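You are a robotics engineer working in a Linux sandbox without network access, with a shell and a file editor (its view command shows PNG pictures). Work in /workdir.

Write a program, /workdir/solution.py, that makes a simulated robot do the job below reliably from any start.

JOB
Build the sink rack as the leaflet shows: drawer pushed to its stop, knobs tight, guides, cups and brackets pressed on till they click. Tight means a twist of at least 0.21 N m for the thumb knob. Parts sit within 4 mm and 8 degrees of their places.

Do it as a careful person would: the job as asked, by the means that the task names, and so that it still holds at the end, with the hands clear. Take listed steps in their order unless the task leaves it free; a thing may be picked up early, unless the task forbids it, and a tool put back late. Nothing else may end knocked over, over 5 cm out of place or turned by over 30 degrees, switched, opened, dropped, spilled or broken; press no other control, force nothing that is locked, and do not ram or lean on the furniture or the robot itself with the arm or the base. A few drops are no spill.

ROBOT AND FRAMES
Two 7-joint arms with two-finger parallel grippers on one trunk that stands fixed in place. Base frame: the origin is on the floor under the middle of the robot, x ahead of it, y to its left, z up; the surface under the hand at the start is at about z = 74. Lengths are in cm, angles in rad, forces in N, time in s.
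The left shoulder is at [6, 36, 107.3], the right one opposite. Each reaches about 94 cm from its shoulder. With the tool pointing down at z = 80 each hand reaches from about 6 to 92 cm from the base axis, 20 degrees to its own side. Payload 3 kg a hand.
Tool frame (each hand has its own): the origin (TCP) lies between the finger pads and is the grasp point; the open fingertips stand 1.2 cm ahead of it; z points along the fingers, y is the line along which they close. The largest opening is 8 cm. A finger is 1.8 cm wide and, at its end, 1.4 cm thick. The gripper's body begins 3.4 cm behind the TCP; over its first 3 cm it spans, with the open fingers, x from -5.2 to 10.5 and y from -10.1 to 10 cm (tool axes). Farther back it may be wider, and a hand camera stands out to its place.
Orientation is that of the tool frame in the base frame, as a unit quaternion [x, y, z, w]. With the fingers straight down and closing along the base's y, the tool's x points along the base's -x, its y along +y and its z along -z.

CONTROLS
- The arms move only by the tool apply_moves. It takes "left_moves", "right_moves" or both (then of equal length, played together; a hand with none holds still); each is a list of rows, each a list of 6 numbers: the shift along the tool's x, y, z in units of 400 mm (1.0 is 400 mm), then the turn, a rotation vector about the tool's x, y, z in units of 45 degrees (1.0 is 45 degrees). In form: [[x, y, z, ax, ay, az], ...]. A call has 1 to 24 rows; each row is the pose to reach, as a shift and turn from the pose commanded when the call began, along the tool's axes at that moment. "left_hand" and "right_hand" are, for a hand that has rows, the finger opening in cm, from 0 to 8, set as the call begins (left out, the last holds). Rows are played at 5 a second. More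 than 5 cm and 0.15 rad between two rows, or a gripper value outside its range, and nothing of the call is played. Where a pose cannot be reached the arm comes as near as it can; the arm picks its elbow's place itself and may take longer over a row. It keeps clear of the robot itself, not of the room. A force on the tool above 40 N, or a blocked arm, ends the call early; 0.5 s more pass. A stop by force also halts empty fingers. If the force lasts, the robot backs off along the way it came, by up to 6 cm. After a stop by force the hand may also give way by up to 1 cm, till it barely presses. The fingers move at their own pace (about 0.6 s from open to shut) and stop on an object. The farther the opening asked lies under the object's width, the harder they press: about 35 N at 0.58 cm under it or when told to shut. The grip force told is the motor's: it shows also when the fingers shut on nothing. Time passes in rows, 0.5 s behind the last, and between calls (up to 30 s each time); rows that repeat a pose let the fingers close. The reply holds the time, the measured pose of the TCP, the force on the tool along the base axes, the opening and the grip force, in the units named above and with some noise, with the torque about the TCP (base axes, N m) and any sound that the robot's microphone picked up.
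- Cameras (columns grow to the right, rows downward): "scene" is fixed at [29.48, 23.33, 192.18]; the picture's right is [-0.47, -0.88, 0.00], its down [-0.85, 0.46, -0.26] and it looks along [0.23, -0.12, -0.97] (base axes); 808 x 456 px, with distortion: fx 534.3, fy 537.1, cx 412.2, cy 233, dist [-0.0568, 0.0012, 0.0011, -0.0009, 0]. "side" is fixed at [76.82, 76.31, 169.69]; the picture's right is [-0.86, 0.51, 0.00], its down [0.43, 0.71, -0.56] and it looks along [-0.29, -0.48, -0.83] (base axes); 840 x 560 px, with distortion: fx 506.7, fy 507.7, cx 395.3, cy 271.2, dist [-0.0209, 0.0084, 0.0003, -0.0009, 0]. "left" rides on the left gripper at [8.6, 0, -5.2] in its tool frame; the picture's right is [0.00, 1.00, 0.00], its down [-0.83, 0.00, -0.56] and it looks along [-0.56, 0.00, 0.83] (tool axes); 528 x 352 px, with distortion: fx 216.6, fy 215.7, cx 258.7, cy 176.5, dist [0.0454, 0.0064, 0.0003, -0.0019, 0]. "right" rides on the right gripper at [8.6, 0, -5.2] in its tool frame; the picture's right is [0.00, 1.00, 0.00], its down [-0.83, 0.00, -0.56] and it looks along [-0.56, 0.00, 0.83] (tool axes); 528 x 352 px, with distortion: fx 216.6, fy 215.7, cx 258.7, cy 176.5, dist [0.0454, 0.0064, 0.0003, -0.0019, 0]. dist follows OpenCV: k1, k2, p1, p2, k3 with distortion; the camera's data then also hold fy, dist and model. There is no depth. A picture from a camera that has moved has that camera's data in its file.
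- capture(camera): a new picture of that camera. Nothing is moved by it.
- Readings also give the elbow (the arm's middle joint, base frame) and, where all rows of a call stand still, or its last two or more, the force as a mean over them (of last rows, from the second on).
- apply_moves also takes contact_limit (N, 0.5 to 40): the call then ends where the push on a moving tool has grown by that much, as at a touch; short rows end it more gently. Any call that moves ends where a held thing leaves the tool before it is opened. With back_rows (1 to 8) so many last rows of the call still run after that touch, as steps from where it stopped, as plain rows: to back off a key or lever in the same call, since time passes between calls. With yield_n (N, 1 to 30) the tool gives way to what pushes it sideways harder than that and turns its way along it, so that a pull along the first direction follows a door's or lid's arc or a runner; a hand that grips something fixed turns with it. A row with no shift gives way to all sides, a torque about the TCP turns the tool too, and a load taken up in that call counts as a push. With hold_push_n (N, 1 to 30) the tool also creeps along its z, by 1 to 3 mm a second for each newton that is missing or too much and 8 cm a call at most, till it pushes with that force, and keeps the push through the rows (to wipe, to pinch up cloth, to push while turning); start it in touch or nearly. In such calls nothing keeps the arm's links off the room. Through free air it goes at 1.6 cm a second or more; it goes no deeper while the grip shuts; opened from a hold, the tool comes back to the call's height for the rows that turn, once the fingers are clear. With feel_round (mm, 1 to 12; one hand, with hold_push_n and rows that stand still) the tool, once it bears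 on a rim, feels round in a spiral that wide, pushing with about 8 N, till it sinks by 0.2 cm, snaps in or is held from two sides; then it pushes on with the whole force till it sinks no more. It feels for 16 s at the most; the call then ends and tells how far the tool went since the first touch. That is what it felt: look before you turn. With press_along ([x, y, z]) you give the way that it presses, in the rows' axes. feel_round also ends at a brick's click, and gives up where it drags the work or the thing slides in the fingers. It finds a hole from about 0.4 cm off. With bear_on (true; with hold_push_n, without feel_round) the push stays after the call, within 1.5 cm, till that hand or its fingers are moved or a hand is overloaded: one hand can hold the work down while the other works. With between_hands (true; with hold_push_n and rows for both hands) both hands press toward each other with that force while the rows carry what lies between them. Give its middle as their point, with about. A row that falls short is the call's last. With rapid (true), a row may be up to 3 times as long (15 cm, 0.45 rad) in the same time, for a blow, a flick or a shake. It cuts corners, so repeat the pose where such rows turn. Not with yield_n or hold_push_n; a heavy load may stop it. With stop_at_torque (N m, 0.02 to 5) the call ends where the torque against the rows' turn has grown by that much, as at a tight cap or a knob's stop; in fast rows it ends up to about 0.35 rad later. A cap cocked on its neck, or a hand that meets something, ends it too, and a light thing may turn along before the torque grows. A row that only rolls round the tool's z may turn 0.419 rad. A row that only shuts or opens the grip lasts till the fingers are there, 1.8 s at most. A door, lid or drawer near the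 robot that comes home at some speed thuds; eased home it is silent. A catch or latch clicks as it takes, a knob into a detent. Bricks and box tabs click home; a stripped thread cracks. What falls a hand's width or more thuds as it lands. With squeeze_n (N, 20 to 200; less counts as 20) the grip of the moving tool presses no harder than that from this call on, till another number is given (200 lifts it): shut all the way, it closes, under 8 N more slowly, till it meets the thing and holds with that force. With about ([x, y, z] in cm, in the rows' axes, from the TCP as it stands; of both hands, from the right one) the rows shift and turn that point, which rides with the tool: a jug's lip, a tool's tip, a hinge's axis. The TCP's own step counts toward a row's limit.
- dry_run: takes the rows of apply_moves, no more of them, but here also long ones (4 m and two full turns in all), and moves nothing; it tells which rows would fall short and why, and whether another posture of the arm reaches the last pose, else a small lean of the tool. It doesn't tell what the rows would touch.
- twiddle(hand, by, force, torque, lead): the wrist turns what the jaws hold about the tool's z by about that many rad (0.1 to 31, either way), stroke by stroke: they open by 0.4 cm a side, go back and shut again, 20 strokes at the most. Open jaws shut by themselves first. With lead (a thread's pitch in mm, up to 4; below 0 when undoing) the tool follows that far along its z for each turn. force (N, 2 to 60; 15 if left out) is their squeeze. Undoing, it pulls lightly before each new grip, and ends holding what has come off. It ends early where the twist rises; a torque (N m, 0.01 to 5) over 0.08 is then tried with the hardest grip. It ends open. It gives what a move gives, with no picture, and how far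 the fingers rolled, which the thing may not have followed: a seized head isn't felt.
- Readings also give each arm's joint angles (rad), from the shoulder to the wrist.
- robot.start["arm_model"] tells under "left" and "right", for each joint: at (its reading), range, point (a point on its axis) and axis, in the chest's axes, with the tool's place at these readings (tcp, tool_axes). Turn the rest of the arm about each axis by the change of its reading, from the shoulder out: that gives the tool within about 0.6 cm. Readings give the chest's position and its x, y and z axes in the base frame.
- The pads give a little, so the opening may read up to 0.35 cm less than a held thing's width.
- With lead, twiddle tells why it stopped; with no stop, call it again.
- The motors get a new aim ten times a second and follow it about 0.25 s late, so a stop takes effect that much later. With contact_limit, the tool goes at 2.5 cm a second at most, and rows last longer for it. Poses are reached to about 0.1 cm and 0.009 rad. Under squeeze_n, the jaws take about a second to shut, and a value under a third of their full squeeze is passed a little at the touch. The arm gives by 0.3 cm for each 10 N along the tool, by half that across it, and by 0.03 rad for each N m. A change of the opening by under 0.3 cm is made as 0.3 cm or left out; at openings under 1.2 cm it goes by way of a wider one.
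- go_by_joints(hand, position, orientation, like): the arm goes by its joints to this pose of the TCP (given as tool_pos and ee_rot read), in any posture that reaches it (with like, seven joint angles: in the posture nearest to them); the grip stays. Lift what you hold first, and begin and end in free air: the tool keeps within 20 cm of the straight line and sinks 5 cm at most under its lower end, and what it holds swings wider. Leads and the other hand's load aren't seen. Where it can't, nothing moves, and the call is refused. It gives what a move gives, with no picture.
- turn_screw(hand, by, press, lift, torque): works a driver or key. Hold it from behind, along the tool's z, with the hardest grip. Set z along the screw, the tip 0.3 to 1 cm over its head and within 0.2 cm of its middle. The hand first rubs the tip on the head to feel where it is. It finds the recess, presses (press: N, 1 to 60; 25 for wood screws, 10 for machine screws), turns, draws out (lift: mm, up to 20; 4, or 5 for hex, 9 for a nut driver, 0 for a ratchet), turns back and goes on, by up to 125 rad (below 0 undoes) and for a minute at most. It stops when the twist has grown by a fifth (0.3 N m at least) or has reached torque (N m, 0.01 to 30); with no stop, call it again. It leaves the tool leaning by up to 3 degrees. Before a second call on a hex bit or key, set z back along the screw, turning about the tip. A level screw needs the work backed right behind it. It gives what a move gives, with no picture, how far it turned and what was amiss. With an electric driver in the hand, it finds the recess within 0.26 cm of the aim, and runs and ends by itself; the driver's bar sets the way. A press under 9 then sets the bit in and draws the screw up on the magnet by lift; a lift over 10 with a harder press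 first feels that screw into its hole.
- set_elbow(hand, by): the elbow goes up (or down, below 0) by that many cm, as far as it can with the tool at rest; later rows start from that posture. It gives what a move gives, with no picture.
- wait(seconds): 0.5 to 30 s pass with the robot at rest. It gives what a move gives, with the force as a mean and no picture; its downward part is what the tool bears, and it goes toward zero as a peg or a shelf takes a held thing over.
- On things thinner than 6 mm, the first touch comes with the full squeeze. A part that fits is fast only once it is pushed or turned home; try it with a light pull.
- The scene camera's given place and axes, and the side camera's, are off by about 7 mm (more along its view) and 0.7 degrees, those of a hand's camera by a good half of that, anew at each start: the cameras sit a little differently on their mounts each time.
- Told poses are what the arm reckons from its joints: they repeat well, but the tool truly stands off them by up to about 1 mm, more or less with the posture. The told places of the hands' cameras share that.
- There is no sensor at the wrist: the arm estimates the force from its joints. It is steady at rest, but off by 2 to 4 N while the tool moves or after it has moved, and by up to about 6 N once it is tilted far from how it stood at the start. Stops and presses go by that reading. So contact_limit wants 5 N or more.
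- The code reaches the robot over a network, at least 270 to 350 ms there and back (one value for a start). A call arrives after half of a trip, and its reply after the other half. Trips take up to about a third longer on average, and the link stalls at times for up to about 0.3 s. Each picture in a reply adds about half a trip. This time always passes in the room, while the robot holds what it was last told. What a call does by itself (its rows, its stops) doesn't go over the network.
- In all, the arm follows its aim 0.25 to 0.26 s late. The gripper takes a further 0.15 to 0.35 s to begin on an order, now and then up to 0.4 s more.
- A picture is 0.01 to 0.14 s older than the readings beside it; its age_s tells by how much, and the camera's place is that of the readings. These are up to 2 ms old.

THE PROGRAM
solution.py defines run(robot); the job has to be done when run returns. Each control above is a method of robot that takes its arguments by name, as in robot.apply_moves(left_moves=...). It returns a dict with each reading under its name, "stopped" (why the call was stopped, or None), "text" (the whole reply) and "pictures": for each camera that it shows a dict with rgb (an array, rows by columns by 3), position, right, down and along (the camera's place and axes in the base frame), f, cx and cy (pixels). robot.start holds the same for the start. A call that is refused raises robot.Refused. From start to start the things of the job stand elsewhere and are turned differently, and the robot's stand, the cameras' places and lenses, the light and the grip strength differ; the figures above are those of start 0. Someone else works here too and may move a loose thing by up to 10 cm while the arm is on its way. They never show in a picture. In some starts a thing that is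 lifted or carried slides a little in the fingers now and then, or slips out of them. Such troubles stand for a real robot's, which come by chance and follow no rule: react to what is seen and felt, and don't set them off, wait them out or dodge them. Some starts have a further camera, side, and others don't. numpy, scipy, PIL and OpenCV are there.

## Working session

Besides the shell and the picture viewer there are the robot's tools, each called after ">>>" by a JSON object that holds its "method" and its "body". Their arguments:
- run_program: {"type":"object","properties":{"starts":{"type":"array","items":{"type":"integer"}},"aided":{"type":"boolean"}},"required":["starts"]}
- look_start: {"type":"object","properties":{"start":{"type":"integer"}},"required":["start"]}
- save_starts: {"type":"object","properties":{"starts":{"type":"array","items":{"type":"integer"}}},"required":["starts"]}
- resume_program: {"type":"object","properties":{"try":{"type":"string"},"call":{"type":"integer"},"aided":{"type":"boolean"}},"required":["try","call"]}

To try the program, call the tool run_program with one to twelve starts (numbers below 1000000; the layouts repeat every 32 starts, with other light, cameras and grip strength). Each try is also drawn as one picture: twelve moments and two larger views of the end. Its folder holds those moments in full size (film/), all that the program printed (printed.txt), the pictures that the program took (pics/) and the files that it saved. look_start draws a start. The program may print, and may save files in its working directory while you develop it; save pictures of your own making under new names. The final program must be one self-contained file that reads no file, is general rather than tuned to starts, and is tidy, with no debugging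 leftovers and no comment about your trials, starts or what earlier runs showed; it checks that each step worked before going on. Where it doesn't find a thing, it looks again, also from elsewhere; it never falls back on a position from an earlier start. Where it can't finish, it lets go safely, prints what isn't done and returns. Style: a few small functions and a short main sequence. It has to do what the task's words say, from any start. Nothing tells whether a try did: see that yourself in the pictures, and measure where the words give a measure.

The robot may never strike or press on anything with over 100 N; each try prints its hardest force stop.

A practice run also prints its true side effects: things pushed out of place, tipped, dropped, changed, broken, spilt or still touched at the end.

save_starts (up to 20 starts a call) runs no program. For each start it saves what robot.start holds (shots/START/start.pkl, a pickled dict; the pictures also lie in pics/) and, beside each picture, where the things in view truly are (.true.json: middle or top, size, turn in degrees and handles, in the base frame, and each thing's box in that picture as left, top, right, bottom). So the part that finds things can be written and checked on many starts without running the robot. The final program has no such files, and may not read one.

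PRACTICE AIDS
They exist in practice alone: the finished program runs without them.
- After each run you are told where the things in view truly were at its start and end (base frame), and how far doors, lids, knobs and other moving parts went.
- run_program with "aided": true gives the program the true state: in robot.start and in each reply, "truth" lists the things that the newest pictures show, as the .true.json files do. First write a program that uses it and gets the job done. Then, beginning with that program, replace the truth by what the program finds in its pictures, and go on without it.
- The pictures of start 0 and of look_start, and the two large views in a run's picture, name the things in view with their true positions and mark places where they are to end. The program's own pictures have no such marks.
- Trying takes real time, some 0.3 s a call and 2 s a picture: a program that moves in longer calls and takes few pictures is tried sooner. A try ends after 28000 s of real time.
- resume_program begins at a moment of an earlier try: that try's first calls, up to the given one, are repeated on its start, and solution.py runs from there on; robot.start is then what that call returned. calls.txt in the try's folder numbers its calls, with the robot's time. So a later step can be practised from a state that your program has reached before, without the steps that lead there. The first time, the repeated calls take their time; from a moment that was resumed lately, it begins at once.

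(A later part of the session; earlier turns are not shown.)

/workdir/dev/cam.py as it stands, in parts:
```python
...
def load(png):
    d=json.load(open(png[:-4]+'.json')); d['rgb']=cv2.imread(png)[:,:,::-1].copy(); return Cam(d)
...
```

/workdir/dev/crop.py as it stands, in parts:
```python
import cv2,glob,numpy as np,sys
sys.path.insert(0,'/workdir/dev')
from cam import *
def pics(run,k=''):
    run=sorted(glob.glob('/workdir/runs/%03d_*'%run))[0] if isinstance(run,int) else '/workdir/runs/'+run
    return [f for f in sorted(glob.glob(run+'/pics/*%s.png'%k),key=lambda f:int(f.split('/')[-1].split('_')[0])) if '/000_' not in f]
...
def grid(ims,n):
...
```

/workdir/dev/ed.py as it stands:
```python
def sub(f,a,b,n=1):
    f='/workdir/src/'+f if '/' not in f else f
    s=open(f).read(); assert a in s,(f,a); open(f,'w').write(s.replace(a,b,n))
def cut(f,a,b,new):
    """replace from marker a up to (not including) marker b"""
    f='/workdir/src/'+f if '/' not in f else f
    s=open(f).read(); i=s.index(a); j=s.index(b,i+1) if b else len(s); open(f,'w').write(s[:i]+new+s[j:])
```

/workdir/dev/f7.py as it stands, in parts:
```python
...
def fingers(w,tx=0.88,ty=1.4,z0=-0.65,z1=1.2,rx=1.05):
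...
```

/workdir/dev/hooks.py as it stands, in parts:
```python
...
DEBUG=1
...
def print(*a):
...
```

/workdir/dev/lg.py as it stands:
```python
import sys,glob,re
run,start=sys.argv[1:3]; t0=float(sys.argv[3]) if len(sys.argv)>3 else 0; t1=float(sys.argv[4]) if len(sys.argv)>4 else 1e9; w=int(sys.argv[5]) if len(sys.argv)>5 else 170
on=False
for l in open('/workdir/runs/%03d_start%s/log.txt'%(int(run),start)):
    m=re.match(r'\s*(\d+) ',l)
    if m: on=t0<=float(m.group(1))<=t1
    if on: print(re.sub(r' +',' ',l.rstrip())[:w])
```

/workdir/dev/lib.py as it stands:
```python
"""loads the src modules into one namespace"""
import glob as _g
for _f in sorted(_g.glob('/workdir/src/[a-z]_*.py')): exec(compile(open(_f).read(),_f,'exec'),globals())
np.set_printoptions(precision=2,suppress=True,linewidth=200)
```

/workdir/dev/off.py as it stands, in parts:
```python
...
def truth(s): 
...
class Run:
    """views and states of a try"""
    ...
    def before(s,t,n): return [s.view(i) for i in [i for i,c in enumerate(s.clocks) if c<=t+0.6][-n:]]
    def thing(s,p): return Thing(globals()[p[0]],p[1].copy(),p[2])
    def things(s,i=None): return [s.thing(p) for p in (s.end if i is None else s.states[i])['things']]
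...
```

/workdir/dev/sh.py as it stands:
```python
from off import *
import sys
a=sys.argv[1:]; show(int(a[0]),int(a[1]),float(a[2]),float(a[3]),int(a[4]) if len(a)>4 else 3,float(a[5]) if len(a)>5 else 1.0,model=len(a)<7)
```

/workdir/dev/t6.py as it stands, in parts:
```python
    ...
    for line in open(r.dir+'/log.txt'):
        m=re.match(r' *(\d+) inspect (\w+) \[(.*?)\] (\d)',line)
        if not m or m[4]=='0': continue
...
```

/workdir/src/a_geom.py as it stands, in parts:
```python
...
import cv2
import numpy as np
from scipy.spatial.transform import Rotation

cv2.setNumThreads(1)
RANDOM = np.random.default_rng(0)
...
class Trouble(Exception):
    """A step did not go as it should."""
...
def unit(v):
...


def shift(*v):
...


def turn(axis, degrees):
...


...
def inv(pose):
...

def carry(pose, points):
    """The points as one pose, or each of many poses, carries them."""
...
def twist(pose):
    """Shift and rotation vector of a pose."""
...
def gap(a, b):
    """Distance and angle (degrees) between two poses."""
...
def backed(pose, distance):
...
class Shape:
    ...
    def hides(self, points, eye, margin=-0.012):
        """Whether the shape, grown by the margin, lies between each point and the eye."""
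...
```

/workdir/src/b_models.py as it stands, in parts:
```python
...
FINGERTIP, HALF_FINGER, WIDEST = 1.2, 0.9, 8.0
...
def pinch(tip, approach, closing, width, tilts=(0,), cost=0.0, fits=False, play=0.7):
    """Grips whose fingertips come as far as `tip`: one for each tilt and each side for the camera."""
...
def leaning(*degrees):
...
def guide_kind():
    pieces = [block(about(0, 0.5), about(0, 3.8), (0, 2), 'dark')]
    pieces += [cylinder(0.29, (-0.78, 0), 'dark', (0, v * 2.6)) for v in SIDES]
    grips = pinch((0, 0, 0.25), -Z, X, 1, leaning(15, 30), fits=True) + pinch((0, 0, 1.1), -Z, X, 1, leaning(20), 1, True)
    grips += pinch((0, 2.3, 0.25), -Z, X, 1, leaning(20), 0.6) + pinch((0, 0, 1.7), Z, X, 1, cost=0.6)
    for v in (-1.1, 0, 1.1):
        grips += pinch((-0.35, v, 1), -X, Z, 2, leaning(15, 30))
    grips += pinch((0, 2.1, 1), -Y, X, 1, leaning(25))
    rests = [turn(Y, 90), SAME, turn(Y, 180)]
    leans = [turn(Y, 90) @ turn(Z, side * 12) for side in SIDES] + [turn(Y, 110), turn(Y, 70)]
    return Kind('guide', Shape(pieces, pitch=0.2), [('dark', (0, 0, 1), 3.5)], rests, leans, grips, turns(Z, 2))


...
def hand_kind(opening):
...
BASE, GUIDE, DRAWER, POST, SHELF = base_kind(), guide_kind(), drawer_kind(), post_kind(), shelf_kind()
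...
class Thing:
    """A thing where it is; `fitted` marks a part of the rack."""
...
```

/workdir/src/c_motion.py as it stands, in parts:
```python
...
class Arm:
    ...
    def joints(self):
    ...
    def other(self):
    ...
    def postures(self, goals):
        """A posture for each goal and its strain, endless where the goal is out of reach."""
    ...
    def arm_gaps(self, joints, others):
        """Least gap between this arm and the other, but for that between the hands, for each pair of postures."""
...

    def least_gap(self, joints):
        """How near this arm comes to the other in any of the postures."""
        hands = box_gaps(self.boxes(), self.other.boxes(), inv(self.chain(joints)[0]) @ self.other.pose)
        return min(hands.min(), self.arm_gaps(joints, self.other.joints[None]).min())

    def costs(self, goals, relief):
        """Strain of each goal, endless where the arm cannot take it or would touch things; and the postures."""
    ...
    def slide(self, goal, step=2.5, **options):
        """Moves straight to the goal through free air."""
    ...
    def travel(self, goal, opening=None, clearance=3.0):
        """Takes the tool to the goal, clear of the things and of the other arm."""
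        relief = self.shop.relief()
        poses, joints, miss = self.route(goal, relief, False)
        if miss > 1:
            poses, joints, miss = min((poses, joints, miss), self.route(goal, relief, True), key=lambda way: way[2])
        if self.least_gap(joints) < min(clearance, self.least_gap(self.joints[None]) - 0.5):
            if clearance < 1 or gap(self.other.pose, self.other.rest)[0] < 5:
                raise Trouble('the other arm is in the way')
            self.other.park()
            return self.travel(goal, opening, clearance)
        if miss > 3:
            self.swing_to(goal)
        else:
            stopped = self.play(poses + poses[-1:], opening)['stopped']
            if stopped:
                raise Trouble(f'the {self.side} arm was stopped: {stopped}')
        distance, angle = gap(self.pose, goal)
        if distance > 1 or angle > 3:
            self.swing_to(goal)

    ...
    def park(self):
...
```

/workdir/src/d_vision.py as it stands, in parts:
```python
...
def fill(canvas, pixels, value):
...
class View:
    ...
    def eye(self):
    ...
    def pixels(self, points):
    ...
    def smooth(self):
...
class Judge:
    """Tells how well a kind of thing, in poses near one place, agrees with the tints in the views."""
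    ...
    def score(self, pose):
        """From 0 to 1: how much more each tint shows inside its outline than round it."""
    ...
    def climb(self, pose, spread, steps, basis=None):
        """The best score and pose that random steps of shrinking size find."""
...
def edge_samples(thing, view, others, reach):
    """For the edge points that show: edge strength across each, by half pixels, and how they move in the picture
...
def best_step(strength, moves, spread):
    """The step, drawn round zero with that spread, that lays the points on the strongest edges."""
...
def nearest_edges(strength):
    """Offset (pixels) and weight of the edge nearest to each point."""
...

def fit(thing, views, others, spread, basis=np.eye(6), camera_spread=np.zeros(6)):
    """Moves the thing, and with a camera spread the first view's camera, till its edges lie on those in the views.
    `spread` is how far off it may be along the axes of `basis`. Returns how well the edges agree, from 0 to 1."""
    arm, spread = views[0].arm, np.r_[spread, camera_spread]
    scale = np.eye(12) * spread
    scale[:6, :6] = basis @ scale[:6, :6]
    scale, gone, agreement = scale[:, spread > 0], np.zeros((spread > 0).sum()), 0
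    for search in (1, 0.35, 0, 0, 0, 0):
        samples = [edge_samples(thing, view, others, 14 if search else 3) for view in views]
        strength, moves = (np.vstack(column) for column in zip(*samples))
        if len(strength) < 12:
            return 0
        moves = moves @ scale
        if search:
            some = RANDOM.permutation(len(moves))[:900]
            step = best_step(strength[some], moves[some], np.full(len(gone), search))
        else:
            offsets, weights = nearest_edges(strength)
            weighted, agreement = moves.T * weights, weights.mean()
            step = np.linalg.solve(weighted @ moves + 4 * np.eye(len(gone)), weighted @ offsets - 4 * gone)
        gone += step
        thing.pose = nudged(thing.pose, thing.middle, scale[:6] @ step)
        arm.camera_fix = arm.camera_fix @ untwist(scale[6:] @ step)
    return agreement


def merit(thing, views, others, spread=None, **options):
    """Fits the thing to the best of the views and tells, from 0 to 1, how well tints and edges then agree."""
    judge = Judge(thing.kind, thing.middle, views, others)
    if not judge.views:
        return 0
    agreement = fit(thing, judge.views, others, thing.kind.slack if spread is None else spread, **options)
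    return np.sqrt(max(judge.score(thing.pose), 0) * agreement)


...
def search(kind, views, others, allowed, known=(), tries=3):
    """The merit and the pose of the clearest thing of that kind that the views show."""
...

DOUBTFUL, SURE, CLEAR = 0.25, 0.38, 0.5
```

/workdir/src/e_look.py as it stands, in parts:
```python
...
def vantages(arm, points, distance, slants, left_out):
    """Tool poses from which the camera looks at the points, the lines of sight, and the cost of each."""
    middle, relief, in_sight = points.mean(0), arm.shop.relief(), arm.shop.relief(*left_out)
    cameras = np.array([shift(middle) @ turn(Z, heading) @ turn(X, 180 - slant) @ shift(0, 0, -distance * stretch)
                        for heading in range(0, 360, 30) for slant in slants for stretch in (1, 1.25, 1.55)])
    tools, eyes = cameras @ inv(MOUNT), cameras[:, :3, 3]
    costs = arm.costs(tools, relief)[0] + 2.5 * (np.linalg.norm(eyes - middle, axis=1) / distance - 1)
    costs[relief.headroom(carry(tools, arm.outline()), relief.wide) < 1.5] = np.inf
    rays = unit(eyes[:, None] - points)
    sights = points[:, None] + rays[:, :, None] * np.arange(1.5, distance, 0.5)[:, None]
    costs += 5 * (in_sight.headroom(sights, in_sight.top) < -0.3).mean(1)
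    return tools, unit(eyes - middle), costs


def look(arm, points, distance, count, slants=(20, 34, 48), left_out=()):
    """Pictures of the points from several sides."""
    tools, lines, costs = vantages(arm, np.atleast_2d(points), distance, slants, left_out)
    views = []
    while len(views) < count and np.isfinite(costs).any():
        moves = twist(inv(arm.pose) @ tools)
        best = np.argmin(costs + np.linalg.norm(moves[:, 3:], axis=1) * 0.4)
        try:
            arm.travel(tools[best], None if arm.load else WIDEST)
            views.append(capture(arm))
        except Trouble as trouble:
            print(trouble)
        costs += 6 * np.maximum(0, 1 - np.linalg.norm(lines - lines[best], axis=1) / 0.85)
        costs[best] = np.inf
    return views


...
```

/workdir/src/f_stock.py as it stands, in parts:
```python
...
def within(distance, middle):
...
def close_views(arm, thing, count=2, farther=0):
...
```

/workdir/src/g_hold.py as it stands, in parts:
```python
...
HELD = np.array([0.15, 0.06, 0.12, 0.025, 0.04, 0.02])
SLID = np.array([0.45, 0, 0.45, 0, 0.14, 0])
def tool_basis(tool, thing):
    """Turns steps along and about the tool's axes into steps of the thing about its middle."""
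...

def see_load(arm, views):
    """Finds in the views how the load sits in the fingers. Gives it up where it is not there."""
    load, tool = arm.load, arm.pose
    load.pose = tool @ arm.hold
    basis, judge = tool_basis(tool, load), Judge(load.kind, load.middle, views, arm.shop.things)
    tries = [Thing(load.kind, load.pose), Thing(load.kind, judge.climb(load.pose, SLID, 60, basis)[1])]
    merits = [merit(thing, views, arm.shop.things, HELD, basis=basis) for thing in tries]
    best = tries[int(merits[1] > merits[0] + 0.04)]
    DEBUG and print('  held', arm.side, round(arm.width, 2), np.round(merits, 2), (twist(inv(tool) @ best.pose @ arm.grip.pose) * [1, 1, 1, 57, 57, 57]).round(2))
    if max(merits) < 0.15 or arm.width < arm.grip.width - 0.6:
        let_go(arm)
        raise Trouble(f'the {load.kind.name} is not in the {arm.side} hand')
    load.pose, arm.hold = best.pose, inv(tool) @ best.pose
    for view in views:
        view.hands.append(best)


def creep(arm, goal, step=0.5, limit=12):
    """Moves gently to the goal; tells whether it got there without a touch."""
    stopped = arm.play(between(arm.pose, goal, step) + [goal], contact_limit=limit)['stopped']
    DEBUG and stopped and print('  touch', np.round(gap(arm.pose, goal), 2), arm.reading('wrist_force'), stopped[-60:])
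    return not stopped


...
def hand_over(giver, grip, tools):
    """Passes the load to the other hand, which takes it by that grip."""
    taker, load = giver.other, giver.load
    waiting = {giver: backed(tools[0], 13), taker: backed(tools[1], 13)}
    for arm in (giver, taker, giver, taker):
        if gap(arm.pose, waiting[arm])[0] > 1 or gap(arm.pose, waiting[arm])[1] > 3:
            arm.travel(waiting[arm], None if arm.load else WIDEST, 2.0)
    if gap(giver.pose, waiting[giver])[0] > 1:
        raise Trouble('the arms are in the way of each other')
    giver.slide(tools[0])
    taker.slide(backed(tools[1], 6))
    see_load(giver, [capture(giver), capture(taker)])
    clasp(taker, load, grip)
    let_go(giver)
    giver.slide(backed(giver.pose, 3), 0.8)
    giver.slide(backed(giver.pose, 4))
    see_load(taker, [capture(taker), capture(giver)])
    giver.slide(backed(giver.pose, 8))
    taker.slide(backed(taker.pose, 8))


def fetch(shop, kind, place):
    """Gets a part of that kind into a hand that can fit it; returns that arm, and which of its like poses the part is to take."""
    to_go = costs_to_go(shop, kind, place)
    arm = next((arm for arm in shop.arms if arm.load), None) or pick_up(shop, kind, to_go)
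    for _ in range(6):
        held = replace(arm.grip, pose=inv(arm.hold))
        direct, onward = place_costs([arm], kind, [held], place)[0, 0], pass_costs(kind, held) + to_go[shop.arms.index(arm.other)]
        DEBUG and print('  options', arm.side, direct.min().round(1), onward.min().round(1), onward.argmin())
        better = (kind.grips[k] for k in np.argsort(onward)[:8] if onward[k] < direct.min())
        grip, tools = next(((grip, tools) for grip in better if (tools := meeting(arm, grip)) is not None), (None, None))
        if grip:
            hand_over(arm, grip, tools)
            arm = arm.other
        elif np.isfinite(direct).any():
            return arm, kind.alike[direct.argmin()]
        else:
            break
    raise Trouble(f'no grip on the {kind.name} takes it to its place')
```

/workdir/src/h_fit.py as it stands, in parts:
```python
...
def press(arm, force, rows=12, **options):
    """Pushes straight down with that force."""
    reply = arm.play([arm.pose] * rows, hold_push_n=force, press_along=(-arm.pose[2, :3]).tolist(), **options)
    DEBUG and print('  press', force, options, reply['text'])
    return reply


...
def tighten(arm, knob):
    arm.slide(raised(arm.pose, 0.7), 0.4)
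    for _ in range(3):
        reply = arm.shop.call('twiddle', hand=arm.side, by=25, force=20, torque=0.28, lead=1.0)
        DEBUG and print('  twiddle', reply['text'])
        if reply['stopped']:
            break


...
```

View /workdir/v/a.png

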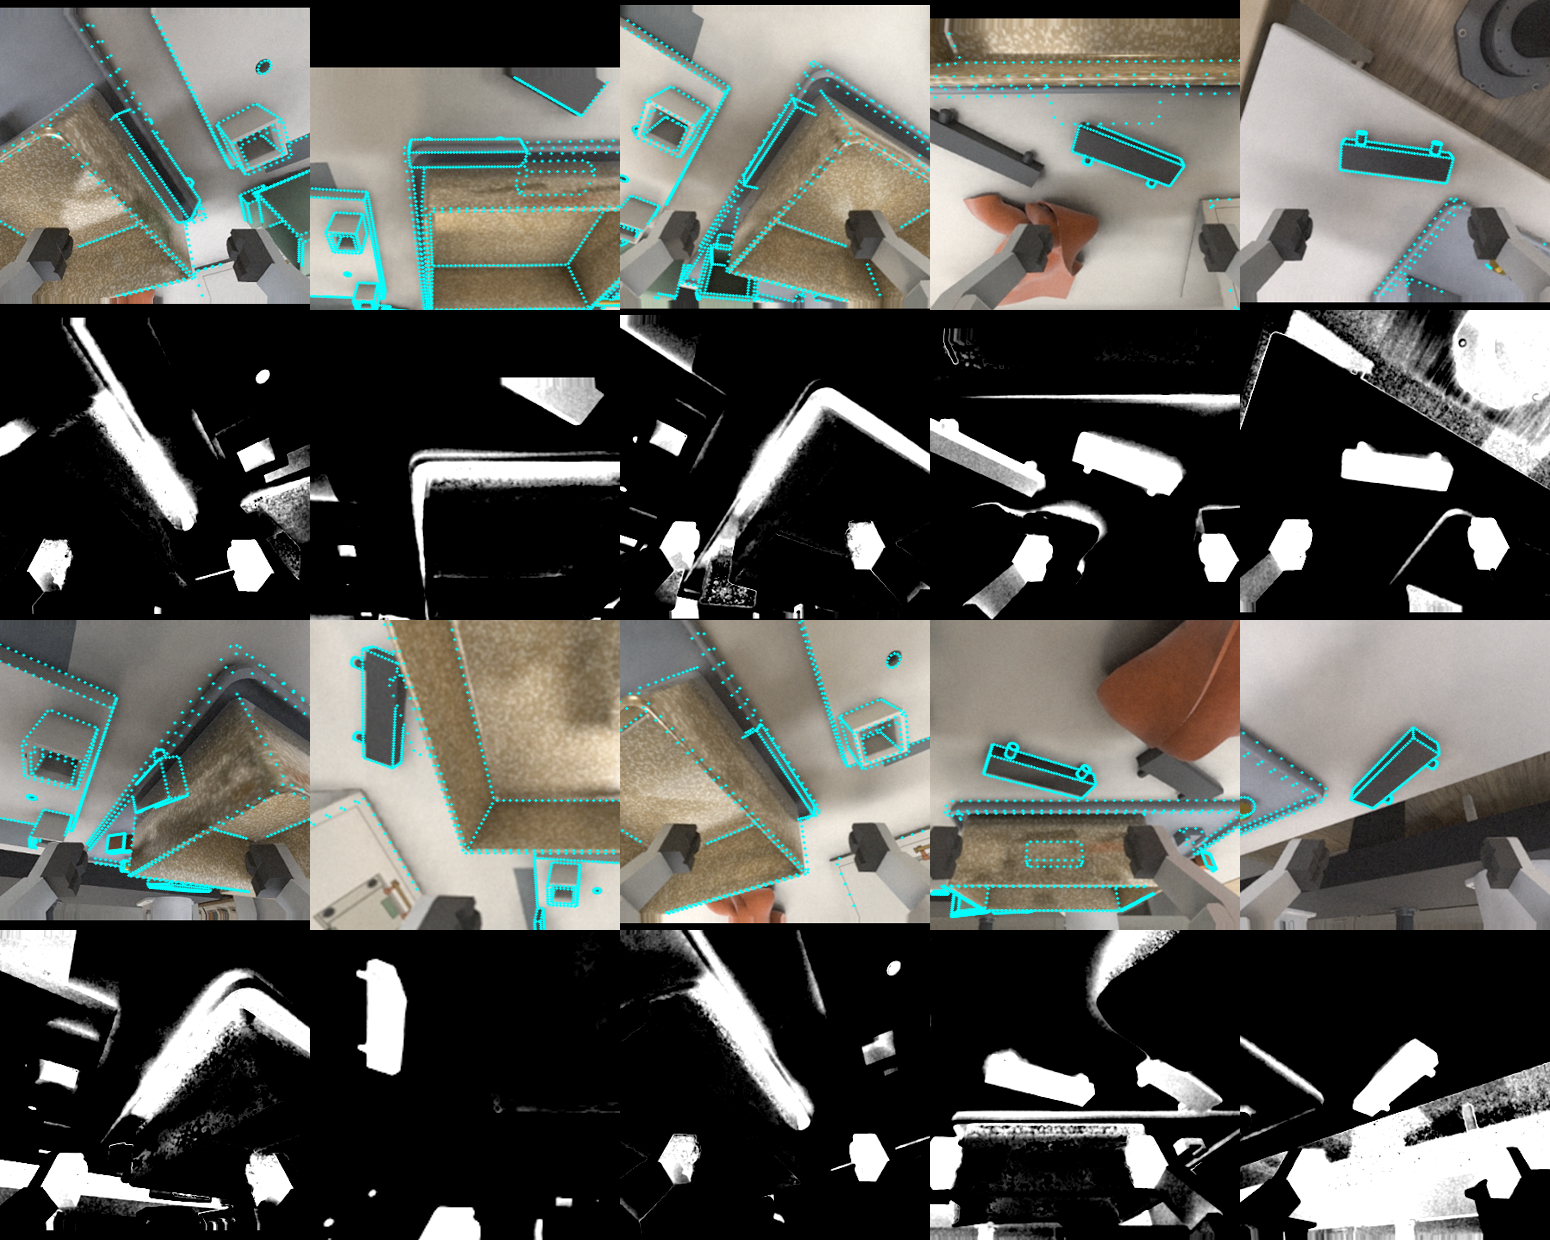

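```bash
cd /workdir/dev; cat > t9.py <<'E'
from off import *
import re,scipy.linalg as sl
for run,s in((13,0),(13,1),(13,2),(13,5),(12,13),(12,21),(12,26),(12,31)):
    r=Run(run,s); tr=[np.array(t['centre']) for t in truth(s) if 'guide' in t['name']]
    for l in open(r.dir+'/log.txt'):
        if 'inspect guide' not in l: continue
        t=float(l.split()[0]); m=re.search(r'\[(.*?)\] (\d)',l); c=np.array(m.group(1).split(),float); vs=r.before(t,int(m.group(2)))
        if not vs or t>480: continue
        T=[x for x in r.things(vs[-1].i) if not(x.kind is GUIDE and np.linalg.norm(x.middle-c)<1)]
        w,p=search(GUIDE,vs,T,within(4,c),[Thing(GUIDE,shift(c)@turn(Y,90)@shift(0,0,-.6)).pose],2)
        if p is None: continue
        g=Thing(GUIDE,p); S=[edge_samples(g,v,T,3) for v in vs]; st,mv=(np.vstack(x) for x in zip(*S)); o,wt=nearest_edges(st)
        mv=unit(mv[:,:3]); ev=sl.eigh((mv.T*wt)@mv,mv.T@mv+1e-6*np.eye(3))[0]
        cols=[]
        for v in vs:
            m=np.zeros_like(v.free); fill(m,v.pixels(carry(p,GUIDE.shape.pieces[0].corners)),1); m=cv2.erode(m,np.ones((5,5)))&v.free
            if m.any(): c_=np.median(np.log(v.smooth()+.02)[m>0],0); cols.append([c_[0]-c_[1],c_[1]-c_[2],np.exp(c_[1])])
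        d=min(np.linalg.norm(g.middle-x) for x in tr)
        print(s,int(t),'REAL' if d<2 else 'fake',round(d,1),'w %.2f score %.2f agr %.2f'%(w,Judge(GUIDE,g.middle,vs,T).score(p),wt.mean()),ev,np.array(cols).ravel(),p[2,:3])
E
python t9.py; python sh.py 13 5 744 765 3 1
```

```text
0 250 REAL 0.0 w 0.56 score 0.83 agr 0.34 [0.26 0.31 0.51] [-0.01 -0.03  0.21  0.01  0.    0.26] [-1.  0.  0.]
0 262 fake 34.4 w 0.34 score 0.24 agr 0.40 [0.05 0.13 0.43] [ 0.12  0.24  0.48 -0.02  0.03  0.4 ] [-0.22  0.22  0.95]
0 273 fake 33.9 w 0.38 score 0.36 agr 0.43 [0.09 0.14 0.5 ] [ 0.02  0.01  0.15  0.   -0.03  0.28] [ 0. -0.  1.]
0 291 fake 34.5 w 0.41 score 0.53 agr 0.36 [0.07 0.1  0.47] [0.01 0.02 0.25 0.01 0.02 0.25 0.17 0.33 0.36] [-0.93 -0.03 -0.36]
0 311 REAL 0.0 w 0.59 score 0.85 agr 0.40 [0.33 0.43 0.6 ] [-0.01 -0.03  0.23 -0.02 -0.05  0.28] [-1. -0.  0.]
0 406 fake 34.6 w 0.41 score 0.61 agr 0.30 [0.07 0.13 0.35] [0.   0.01 0.24 0.   0.02 0.22] [-0.06  0.    1.  ]
0 415 fake 34.5 w 0.36 score 0.46 agr 0.27 [0.12 0.25 0.37] [-0.03 -0.06  0.26  0.04  0.09  0.25] [-0.  0. -1.]
1 351 fake 16.8 w 0.19 score 0.15 agr 0.27 [0.06 0.1  0.36] [0.01 0.   0.54 0.15 0.31 0.41] [0.54 0.07 0.84]
1 370 fake 6.7 w 0.34 score 0.39 agr 0.32 [0.11 0.21 0.67] [ 0.03  0.04  0.29 -0.04 -0.06  0.32  0.1   0.2   0.53] [-0.99 -0.01  0.12]
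1 381 REAL 0.2 w 0.54 score 0.82 agr 0.40 [0.36 0.4  0.48] [-0.   -0.02  0.22  0.    0.01  0.18] [-1.    0.   -0.09]
1 406 fake 15.6 w 0.37 score 0.16 agr 0.24 [0.06 0.13 0.3 ] [0.02 0.06 0.27 0.07 0.11 0.23] [-0.95 -0.04 -0.32]
1 416 fake 16.2 w 0.01 score 0.00 agr 0.12 [0.1  0.12 0.14] [0.07 0.11 0.57 0.15 0.32 0.36] [-1.   -0.09 -0.02]
1 438 fake 20.2 w 0.41 score 0.38 agr 0.51 [0.11 0.49 0.66] [0.18 0.36 0.45 0.03 0.03 0.21 0.15 0.31 0.36] [-0.99 -0.03  0.1 ]
1 455 fake 13.1 w 0.45 score 0.56 agr 0.41 [0.07 0.3  0.48] [0.03 0.1  0.29 0.04 0.07 0.3 ] [-0.93 -0.3   0.18]
1 468 REAL 0.1 w 0.57 score 0.81 agr 0.34 [0.29 0.34 0.38] [-0.01 -0.02  0.21  0.02  0.02  0.2 ] [-1. -0.  0.]
1 476 REAL 0.2 w 0.60 score 0.85 agr 0.46 [0.43 0.46 0.51] [ 0.02  0.02  0.21 -0.   -0.02  0.22] [-1.    0.   -0.09]
2 238 fake 26.9 w 0.41 score 0.72 agr 0.23 [0.07 0.1  0.28] [-0.07 -0.12  0.21 -0.06 -0.09  0.21] [0. 0. 1.]
2 268 fake 30.0 w 0.48 score 0.45 agr 0.55 [0.09 0.43 0.71] [-0.01  0.    0.36 -0.06 -0.09  0.21  0.2   0.38  0.4 ] [ 0.05 -0.03  1.  ]
2 277 REAL 0.1 w 0.59 score 0.84 agr 0.46 [0.36 0.45 0.57] [-0.03 -0.06  0.33 -0.01 -0.01  0.24] [-0.99 -0.01 -0.15]
2 286 REAL 0.2 w 0.54 score 0.77 agr 0.42 [0.32 0.35 0.6 ] [-0.01 -0.01  0.24  0.04  0.03  0.34] [-1.    0.    0.08]
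2 295 REAL 0.2 w 0.54 score 0.77 agr 0.42 [0.27 0.36 0.65] [ 0.04  0.03  0.34 -0.01 -0.01  0.23] [-0.99  0.01  0.1 ]
5 236 REAL 0.2 w 0.53 score 0.64 agr 0.37 [0.22 0.34 0.47] [-0.02 -0.03  0.23 -0.02 -0.03  0.19] [ 0. -0.  1.]
5 244 REAL 0.0 w 0.54 score 0.63 agr 0.42 [0.31 0.43 0.51] [-0.02 -0.04  0.26  0.01  0.01  0.27] [-1.  0.  0.]
5 254 REAL 0.3 w 0.51 score 0.67 agr 0.44 [0.31 0.44 0.5 ] [-0.02 -0.03  0.24 -0.02 -0.03  0.19] [-0.12 -0.    0.99]
5 305 REAL 0.1 w 0.63 score 0.85 agr 0.40 [0.33 0.48 0.6 ] [-0.03 -0.06  0.26 -0.02 -0.04  0.25] [-1.  0.  0.]
13 241 fake 3.0 w 0.44 score 0.52 agr 0.40 [0.33 0.36 0.46] [ 0.04  0.04  0.35 -0.02 -0.03  0.22] [-0.99  0.02 -0.14]
13 249 REAL 0.5 w 0.35 score 0.48 agr 0.29 [0.17 0.25 0.41] [-0.06 -0.07  0.27  0.    0.01  0.18] [-1.   -0.06 -0.02]
13 258 fake 8.8 w 0.25 score 0.23 agr 0.30 [0.16 0.18 0.38] [0.1  0.24 0.33 0.12 0.26 0.29] [ 0.68  0.14 -0.72]
13 263 fake 55.8 w 0.27 score 0.41 agr 0.19 [0.04 0.09 0.24] [0.03 0.06 0.27] [-1.  0.  0.]
13 271 fake 94.7 w 0.26 score 0.29 agr 0.22 [0.11 0.14 0.47] [ 0.03  0.1   0.26  0.06  0.17  0.38  0.02  0.02  0.84  0.   -0.03  0.34  0.06  0.11  0.42] [-0.  0.  1.]
13 271 fake 66.3 w 0.20 score 0.30 agr 0.12 [0.07 0.12 0.14] [0.08 0.14 0.53 0.06 0.07 0.28 0.05 0.07 0.3  0.03 0.03 0.91 0.02 0.06 0.74 0.05 0.02 0.49 0.02 0.2  0.35 0.02 0.02 0.95 0.01 0.04 0.28 0.02 0.02 0.94] [-0.  0.  1.]
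13 283 fake 34.3 w 0.26 score 0.21 agr 0.32 [0.02 0.23 0.52] [-0.04 -0.01  0.38 -0.03  0.    0.39] [-0.93 -0.    0.37]
21 222 fake 35.6 w 0.39 score 0.57 agr 0.25 [0.08 0.09 0.34] [0.01 0.   0.23 0.15 0.3  0.4 ] [ 0.  0. -1.]
21 222 fake 87.7 w 0.29 score 0.31 agr 0.26 [0.12 0.2  0.35] [ 0.01  0.    0.39 -0.01 -0.    0.34  0.05  0.09  0.63  0.03  0.04  0.91  0.    0.01  0.76  0.03  0.04  0.93  0.02  0.03  0.89  0.06  0.1   0.51  0.02  0.03  0.98  0.01  0.    0.81 -0.22 -0.23  0.62
  0.02  0.04  0.98] [-0.93 -0.14  0.33]
21 231 REAL 0.1 w 0.64 score 0.88 agr 0.39 [0.25 0.58 0.67] [-0.02 -0.04  0.22 -0.02 -0.05  0.27] [-1.  0.  0.]
26 210 fake 49.5 w 0.42 score 0.56 agr 0.35 [0.02 0.12 0.55] [-0.05 -0.01  0.23 -0.06 -0.03  0.35] [-1.   -0.   -0.01]
26 218 REAL 0.1 w 0.64 score 0.71 agr 0.65 [0.54 0.65 0.8 ] [-0.02 -0.03  0.24 -0.   -0.    0.28] [ 0.1  -0.09  0.99]
31 233 REAL 0.2 w 0.57 score 0.75 agr 0.48 [0.46 0.49 0.6 ] [-0.01 -0.03  0.25  0.   -0.01  0.2 ] [-0.   -0.04  1.  ]
31 241 REAL 0.1 w 0.65 score 0.75 agr 0.57 [0.45 0.48 0.74] [ 0.   -0.02  0.24  0.05  0.04  0.28] [-1.  0.  0.]
```

View /workdir/v/a.png

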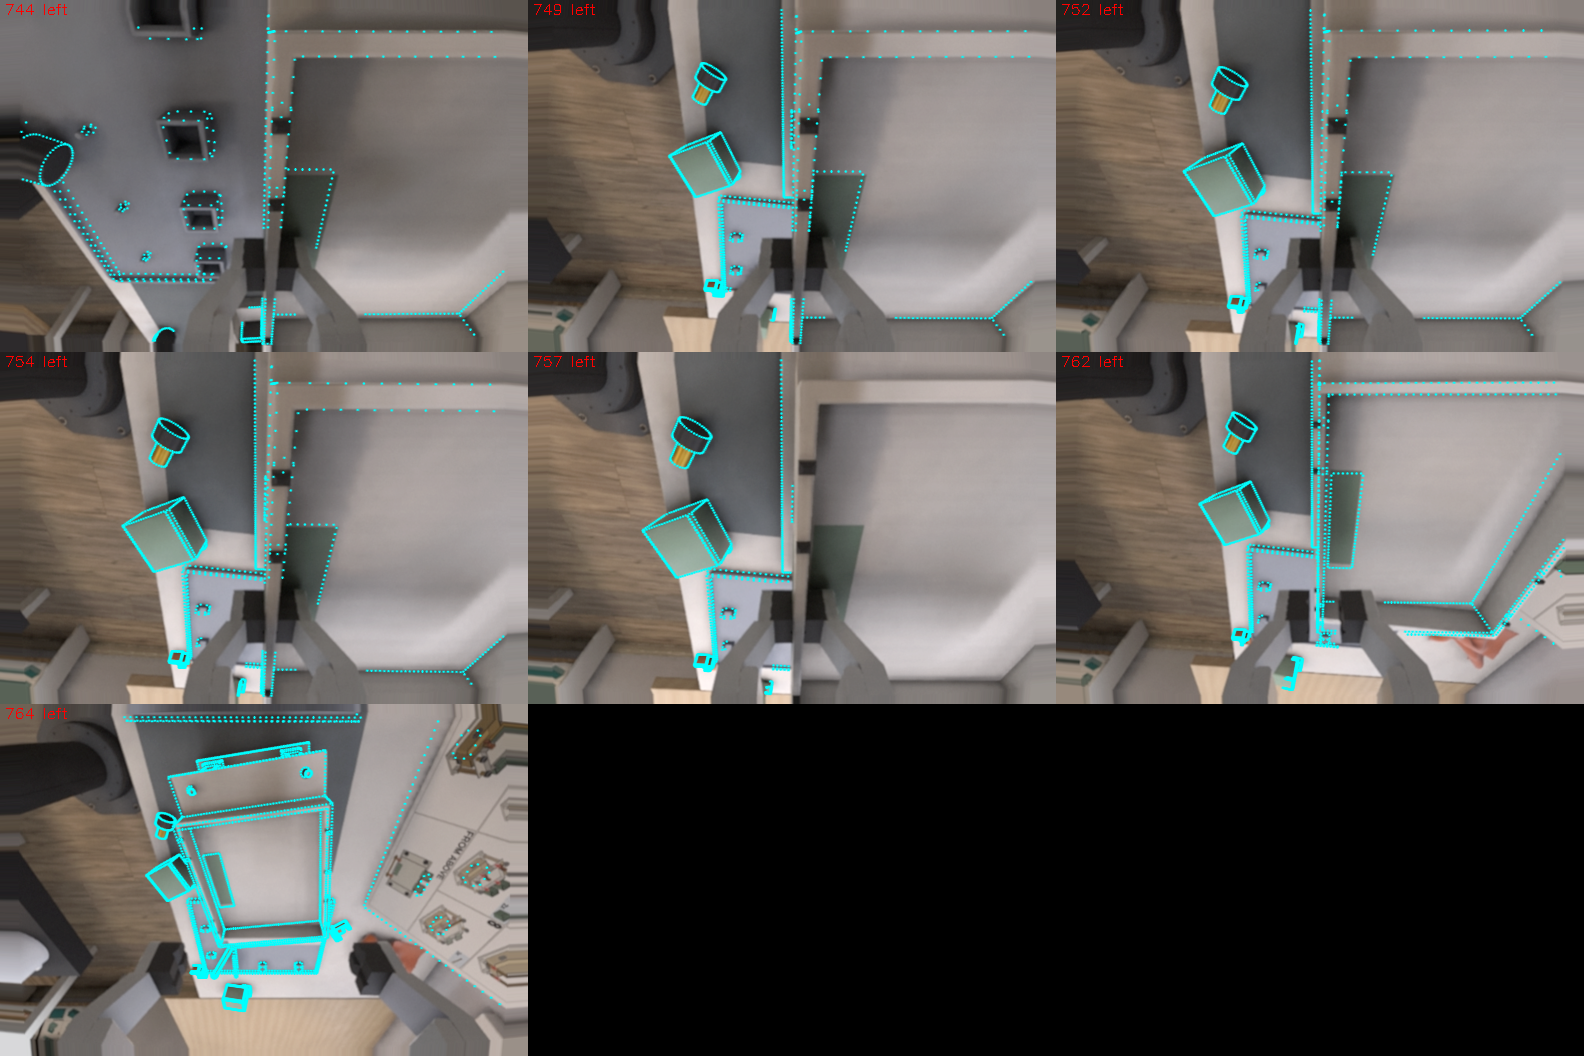

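```bash
cd /workdir/dev; python - <<'E'
from ed import *
sub('a_geom.py','import numpy as np\n','import numpy as np\nfrom scipy.linalg import eigh\n')
sub('d_vision.py','''def fit(thing, views''','''def weakest_agreement(moves, weights):
    """How well the edges agree that fix the thing along the line where they agree least."""
    ways, few = unit(moves[:, :3]), 2 * np.eye(3)
    return eigh(ways.T * weights @ ways + few * weights.mean(), ways.T @ ways + few, eigvals_only=True)[0]


def fit(thing, views''')
sub('d_vision.py','''        moves = moves @ scale
        if search:
            some = RANDOM.permutation(len(moves))[:900]
            step = best_step(strength[some], moves[some], np.full(len(gone), search))
        else:
            offsets, weights = nearest_edges(strength)
            weighted, agreement = moves.T * weights, weights.mean()
            step = np.linalg.solve(weighted @ moves + 4''','''        if search:
            some = RANDOM.permutation(len(moves))[:900]
            step = best_step(strength[some], moves[some] @ scale, np.full(len(gone), search))
        else:
            offsets, weights = nearest_edges(strength)
            weighted, agreement = (moves @ scale).T * weights, weakest_agreement(moves, weights)
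            step = np.linalg.solve(weighted @ moves @ scale + 4''')
sub('d_vision.py','def merit(thing, views, others, spread=None, **options):','def merit(thing, views, others, spread=None):')
sub('d_vision.py','else spread, **options)','else spread)')
sub('d_vision.py','= 0.25, 0.38, 0.5','= 0.22, 0.32, 0.45')
sub('c_motion.py',"if clearance < 1 or gap(self.other.pose","if clearance < 1 or self.other.load or gap(self.other.pose")
sub('e_look.py','''    costs = arm.costs(tools, relief)[0] + 2.5 * (np.linalg.norm(eyes - middle, axis=1) / distance - 1)
''','''    costs, joints = arm.costs(tools, relief)
    costs += 2.5 * (np.linalg.norm(eyes - middle, axis=1) / distance - 1)
    if arm.other.load:
        back, hand = inv(arm.other.pose), hand_kind(round(arm.other.width, 1)).shape
        costs += [5 * hand.hides(carry(back, points), carry(back, eye)).mean() for eye in eyes]
        costs[arm.gaps(joints) < 3.5] = np.inf
''')
sub('e_look.py','''    while len(views) < count and np.isfinite(costs).any():
''','''    for _ in range(count + 5):
        if len(views) == count or not np.isfinite(costs).any():
            break
''')
sub('c_motion.py','''    def least_gap(self, joints):
        """How near this arm comes to the other in any of the postures."""''','''    def gaps(self, joints):
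        """How near this arm comes to the other in each of the postures."""''')
sub('c_motion.py','return min(hands.min(), self.arm_gaps(joints, self.other.joints[None]).min())','return np.minimum(hands, self.arm_gaps(joints, self.other.joints[None]))')
sub('c_motion.py','self.least_gap(joints) < min(clearance, self.least_gap(self.joints[None]) - 0.5)','self.gaps(joints).min() < min(clearance, self.gaps(self.joints[None])[0] - 0.5)')
sub('c_motion.py','        if miss > 3:\n','        if miss > 3 or abs(self.joints[2]) > 1.4 and not (self.load or self.other.load):\n')
cut('g_hold.py','def see_load','def creep','''def check_load(arm):
    if arm.width < min(arm.grip.width / 2, 0.6):
        raise Trouble(f'the {arm.load.kind.name} has left the {arm.side} hand')


def see_load(arm, views):
    """Finds in the views how the load sits in the fingers. Where it seems to have slid, the other hand looks too."""
    check_load(arm)
    kind, tool = arm.load.kind, arm.pose
    stayed = Thing(kind, tool @ inv(arm.grip.pose))
    basis, judge = tool_basis(tool, stayed), Judge(kind, stayed.middle, views, [])
    slid = Thing(kind, judge.climb(stayed.pose, SLID, 50, basis)[1])
    merits = [np.sqrt(fit(thing, views, arm.shop.things, HELD, basis) * max(0, judge.score(thing.pose))) for thing in (stayed, slid)]
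    has_slid = merits[1] > 1.15 * merits[0] + 0.02 and (np.divide(gap(stayed.pose, slid.pose), (0.15, 2.5)) > 1).any()
    DEBUG and print('  held', arm.side, len(views), round(arm.width, 2), np.round(merits, 2), *((twist(inv(tool) @ t.pose @ arm.grip.pose) * [1, 1, 1, 57, 57, 57]).round(2) for t in (stayed, slid)[:1 + has_slid]), 'SLID' * int(has_slid))
    if has_slid and len(views) == 1 and (more := close_views(arm.other, stayed, 1, 2)):
        return see_load(arm, views + more)
    best = slid if has_slid else stayed
    arm.load.pose, arm.hold = best.pose, inv(tool) @ best.pose
    if has_slid or len(views) > 1:
        arm.grip = replace(arm.grip, pose=inv(arm.hold))
    for view in views:
        view.hands.append(best)


''')
cut('g_hold.py','    waiting = {giver','    giver.slide(tools[0])','''    try:
        taker.travel(backed(tools[1], 13), WIDEST, 2)
    except Trouble:
        giver.park()
        taker.travel(backed(tools[1], 13), WIDEST, 2)
    giver.travel(backed(tools[0], 13), None, 2)
    taker.travel(backed(tools[1], 13), WIDEST, 2)
''')
sub('g_hold.py','''    taker.travel(backed(tools[1], 13), WIDEST, 2)
    giver.slide(tools[0])''','''    if gap(taker.pose, backed(tools[1], 13))[0] > 1:
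        taker.travel(backed(tools[1], 13), WIDEST, 2)
    giver.slide(tools[0])''')
sub('g_hold.py','''    giver.slide(backed(giver.pose, 8))
    taker.slide(backed(taker.pose, 8))
''','''    giver.slide(backed(giver.pose, 9), 4)
''')
sub('g_hold.py',"held = replace(arm.grip, pose=inv(arm.hold))","held = replace(arm.grip, pose=inv(arm.hold), cost=0)")
sub('h_fit.py',"options, reply['text'])","options, brief(reply))")
sub('h_fit.py',"print('  twiddle', reply['text'])","print('  twiddle', brief(reply))")
sub('b_models.py','''    grips += pinch((0, 2.1, 1), -Y, X, 1, leaning(25))
''','''    grips += pinch((0, 2.1, 1), -Y, X, 1, leaning(25)) + pinch((-0.35, 0, 1), -X, Y, 7.6, leaning(15, 30), 2.5)
''')
open('hooks.py','a').write('''
def brief(reply):
    return ' | '.join(l for l in reply['text'].split('\\n') if not l.startswith(('left_','right_','chest','clock')) and 'joints allow' not in l).replace('; the commanded pose is now the measured one','')
''')
sub('/workdir/dev/m_try.py','LAST=8','LAST=17')
E
cd ..; python dev/build.py dev/hooks.py dev/m_try.py
```

```text
1794 lines
```

>>> {"method": "resume_program", "body": {"try": "013_start5", "call": 313}}

```text
start 5: the program ran to its end; ended at 731 s after 44 calls; force stops 0; side effects: none; picture: runs/014_start5/film.png
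truly, at the start (base frame, cm): rack base middle [70.7, -4.1, 75.9], turned -83.0 degrees; rack drawer middle [77.7, -29.0, 77.4], turned -90.0 degrees; rack post middle [63.0, 35.7, 81.4], turned -90.0 degrees; rack post middle [62.9, 29.3, 81.4], turned -90.0 degrees; rack post middle [62.9, 22.9, 81.4], turned -90.0 degrees; rack post middle [62.9, 16.5, 81.4], turned -90.0 degrees; rack shelf middle [74.9, 26.1, 76.0], turned -90.0 degrees; rag rod middle [60.5, -39.4, 75.5], turned 65.0 degrees; drawer guide middle [81.2, -45.5, 75.8], turned -90.0 degrees; drawer guide middle [51.9, -37.5, 74.5], turned 179.0 degrees; thumb knob middle [71.3, 45.8, 75.4], turned 84.0 degrees; thumb knob middle [53.0, 28.4, 75.9], turned -25.0 degrees; thumb knob middle [59.8, 41.5, 75.4], turned 88.0 degrees; thumb knob middle [53.6, -2.7, 75.4], turned 152.0 degrees; brush cup middle [53.9, -12.8, 76.4], turned 29.0 degrees; rail bracket middle [52.6, -46.1, 74.8], turned -88.0 degrees
truly, at the end (base frame, cm): rack base middle [70.7, -4.1, 75.9], turned -82.0 degrees; rack drawer middle [70.9, -4.1, 78.4], turned -82.0 degrees; rack post middle [63.7, 6.0, 82.4], turned -82.0 degrees; rack post middle [74.6, 7.5, 82.4], turned -82.0 degrees; rack post middle [59.7, -17.1, 76.6], turned 8.0 degrees; rack post middle [77.6, -14.3, 82.4], turned -82.0 degrees; rack shelf middle [75.7, 22.6, 76.7], turned -102.0 degrees; rag rod middle [60.5, -39.4, 75.5], turned 65.0 degrees; drawer guide middle [69.4, 4.7, 76.0], turned -82.0 degrees; drawer guide middle [71.8, -13.0, 76.0], turned 98.0 degrees; thumb knob middle [71.4, 45.7, 75.4], turned 84.0 degrees; thumb knob middle [64.5, 31.4, 76.1], turned -124.0 degrees; thumb knob middle [68.8, 48.2, 75.4], turned -9.0 degrees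; thumb knob middle [53.6, -2.7, 75.4], turned 152.0 degrees; brush cup middle [53.9, -12.8, 76.4], turned 29.0 degrees; rail bracket middle [52.6, -46.1, 74.8], turned -88.0 degrees
resumed /workdir/runs/013_start5/cp_6.pkl 639.7 639.7
7 the shelf is not where it was
Traceback (most recent call last):
  File "solution.py", line 1788, in run
    try: mount(shop,STEPS[k]); break
         ~~~~~^^^^^^^^^^^^^^^
  File "solution.py", line 1718, in mount
    arm, same = fetch(shop, step.kind, place_of(shop, step))
                ~~~~~^^^^^^^^^^^^^^^^^^^^^^^^^^^^^^^^^^^^^^^
  File "solution.py", line 1605, in fetch
    arm = next((arm for arm in shop.arms if arm.load), None) or pick_up(shop, kind, to_go)
                                                                ~~~~~~~^^^^^^^^^^^^^^^^^^^
  File "solution.py", line 1527, in pick_up
    cost, thing, arm, grip = best_pick(shop, shop.loose(kind), to_go)
                             ~~~~~~~~~^^^^^^^^^^^^^^^^^^^^^^^^^^^^^^^
  File "solution.py", line 1452, in best_pick
    return min(picks, key=lambda pick: pick[0])
ValueError: min() iterable argument is empty

cpu 10
```

```bash
cd /workdir; python dev/lg.py 14 5 0 2000 200 | head -40; head -5 runs/014_start5/calls.txt; cd dev; python sh.py 14 5 0 2000 4 0.72
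```

```text
 640 resumed /workdir/runs/013_start5/cp_6.pkl 639.7 639.7
 641 CHECKPOINT 6 314
 647 inspect post [63. 22.9 81.4] 2 0.4 [ 0.4 22.6]
 647 pick post [63.2 23. 81.2] left [ 0. 0. 11.9] 0.7 0.4 0.0 [ 0.02 -0.01 -1. ]
 650 front 0.41 [0.02 0.16]
 657 clasp left 1.6 1.83 30.2 [-2.2 -0.6 3.2]
 660 held left 1 1.62 [0.55 0.48] [-0.06 -0.02 -0.1 -0.74 2.7 -0.11]
 660 options left 0.0 6.7 20
 665 held left 1 1.56 [0.36 0.42] [ 0.18 0.01 0.12 -0.87 2.16 0.02]
 665 rack 0.32 [ 0.03 -0.11 0.03 0. 0.04 0.04]
 668 held left 1 1.56 [0.38 0.54] [ 0.1 0.01 0.22 -0.39 -2.26 0. ] [ -0.31 0. 0.31 -0.19 -10.62 -0.1 ] SLID
 668 rack 0.35 [ 0.03 -0. 0.05 0.01 0.06 0.01]
 672 lowered [-0.13 0.29 2.35]
 690 press 10 {'feel_round': 4} left hand out of reach, approached as far as the arm can: row 4 (row 4: the arm is stretched; short by 0.0 cm and 0.0 rad) | the left tool went since the first touch: [
 690 felt [0.28 0.56 2.04]
 693 press 12 {}
 693 pressed [0.24 0.51 2.03]
 701 rack 0.32 [-0.01 -0.01 0.01 -0.02 0.05 0.08]
 701 check post 0.14 [-0.86 1.62 2.13 7.56 0.83 -0.49]
 703 CHECKPOINT 7 343
 711 inspect shelf [75. 26.2 75.2] 2 0.32 [ 3.8 11.6]
 719 inspect shelf [75.7 22.5 76.2] 2 0.32 [0.1 0.1]
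 730 inspect shelf [75.7 22.5 76.2] 3 0.31 [0.1 0.4]
 730 7 the shelf is not where it was
 730 Traceback (most recent call last):
 File "solution.py", line 1788, in run
 try: mount(shop,STEPS[k]); break
 ~~~~~^^^^^^^^^^^^^^^
 File "solution.py", line 1718, in mount
 arm, same = fetch(shop, step.kind, place_of(shop, step))
 ~~~~~^^^^^^^^^^^^^^^^^^^^^^^^^^^^^^^^^^^^^^^
 File "solution.py", line 1605, in fetch
 arm = next((arm for arm in shop.arms if arm.load), None) or pick_up(shop, kind, to_go)
 ~~~~~~~^^^^^^^^^^^^^^^^^^^
 File "solution.py", line 1527, in pick_up
 cost, thing, arm, grip = best_pick(shop, shop.loose(kind), to_go)
 ~~~~~~~~~^^^^^^^^^^^^^^^^^^^^^^^^^^^^^^^
 File "solution.py", line 1452, in best_pick
 return min(picks, key=lambda pick: pick[0])
ValueError: min() iterable argument is empty
1 1.8 s apply_moves
2 2.1 s capture
3 4.8 s apply_moves
4 5.1 s capture
5 8.0 s apply_moves
```

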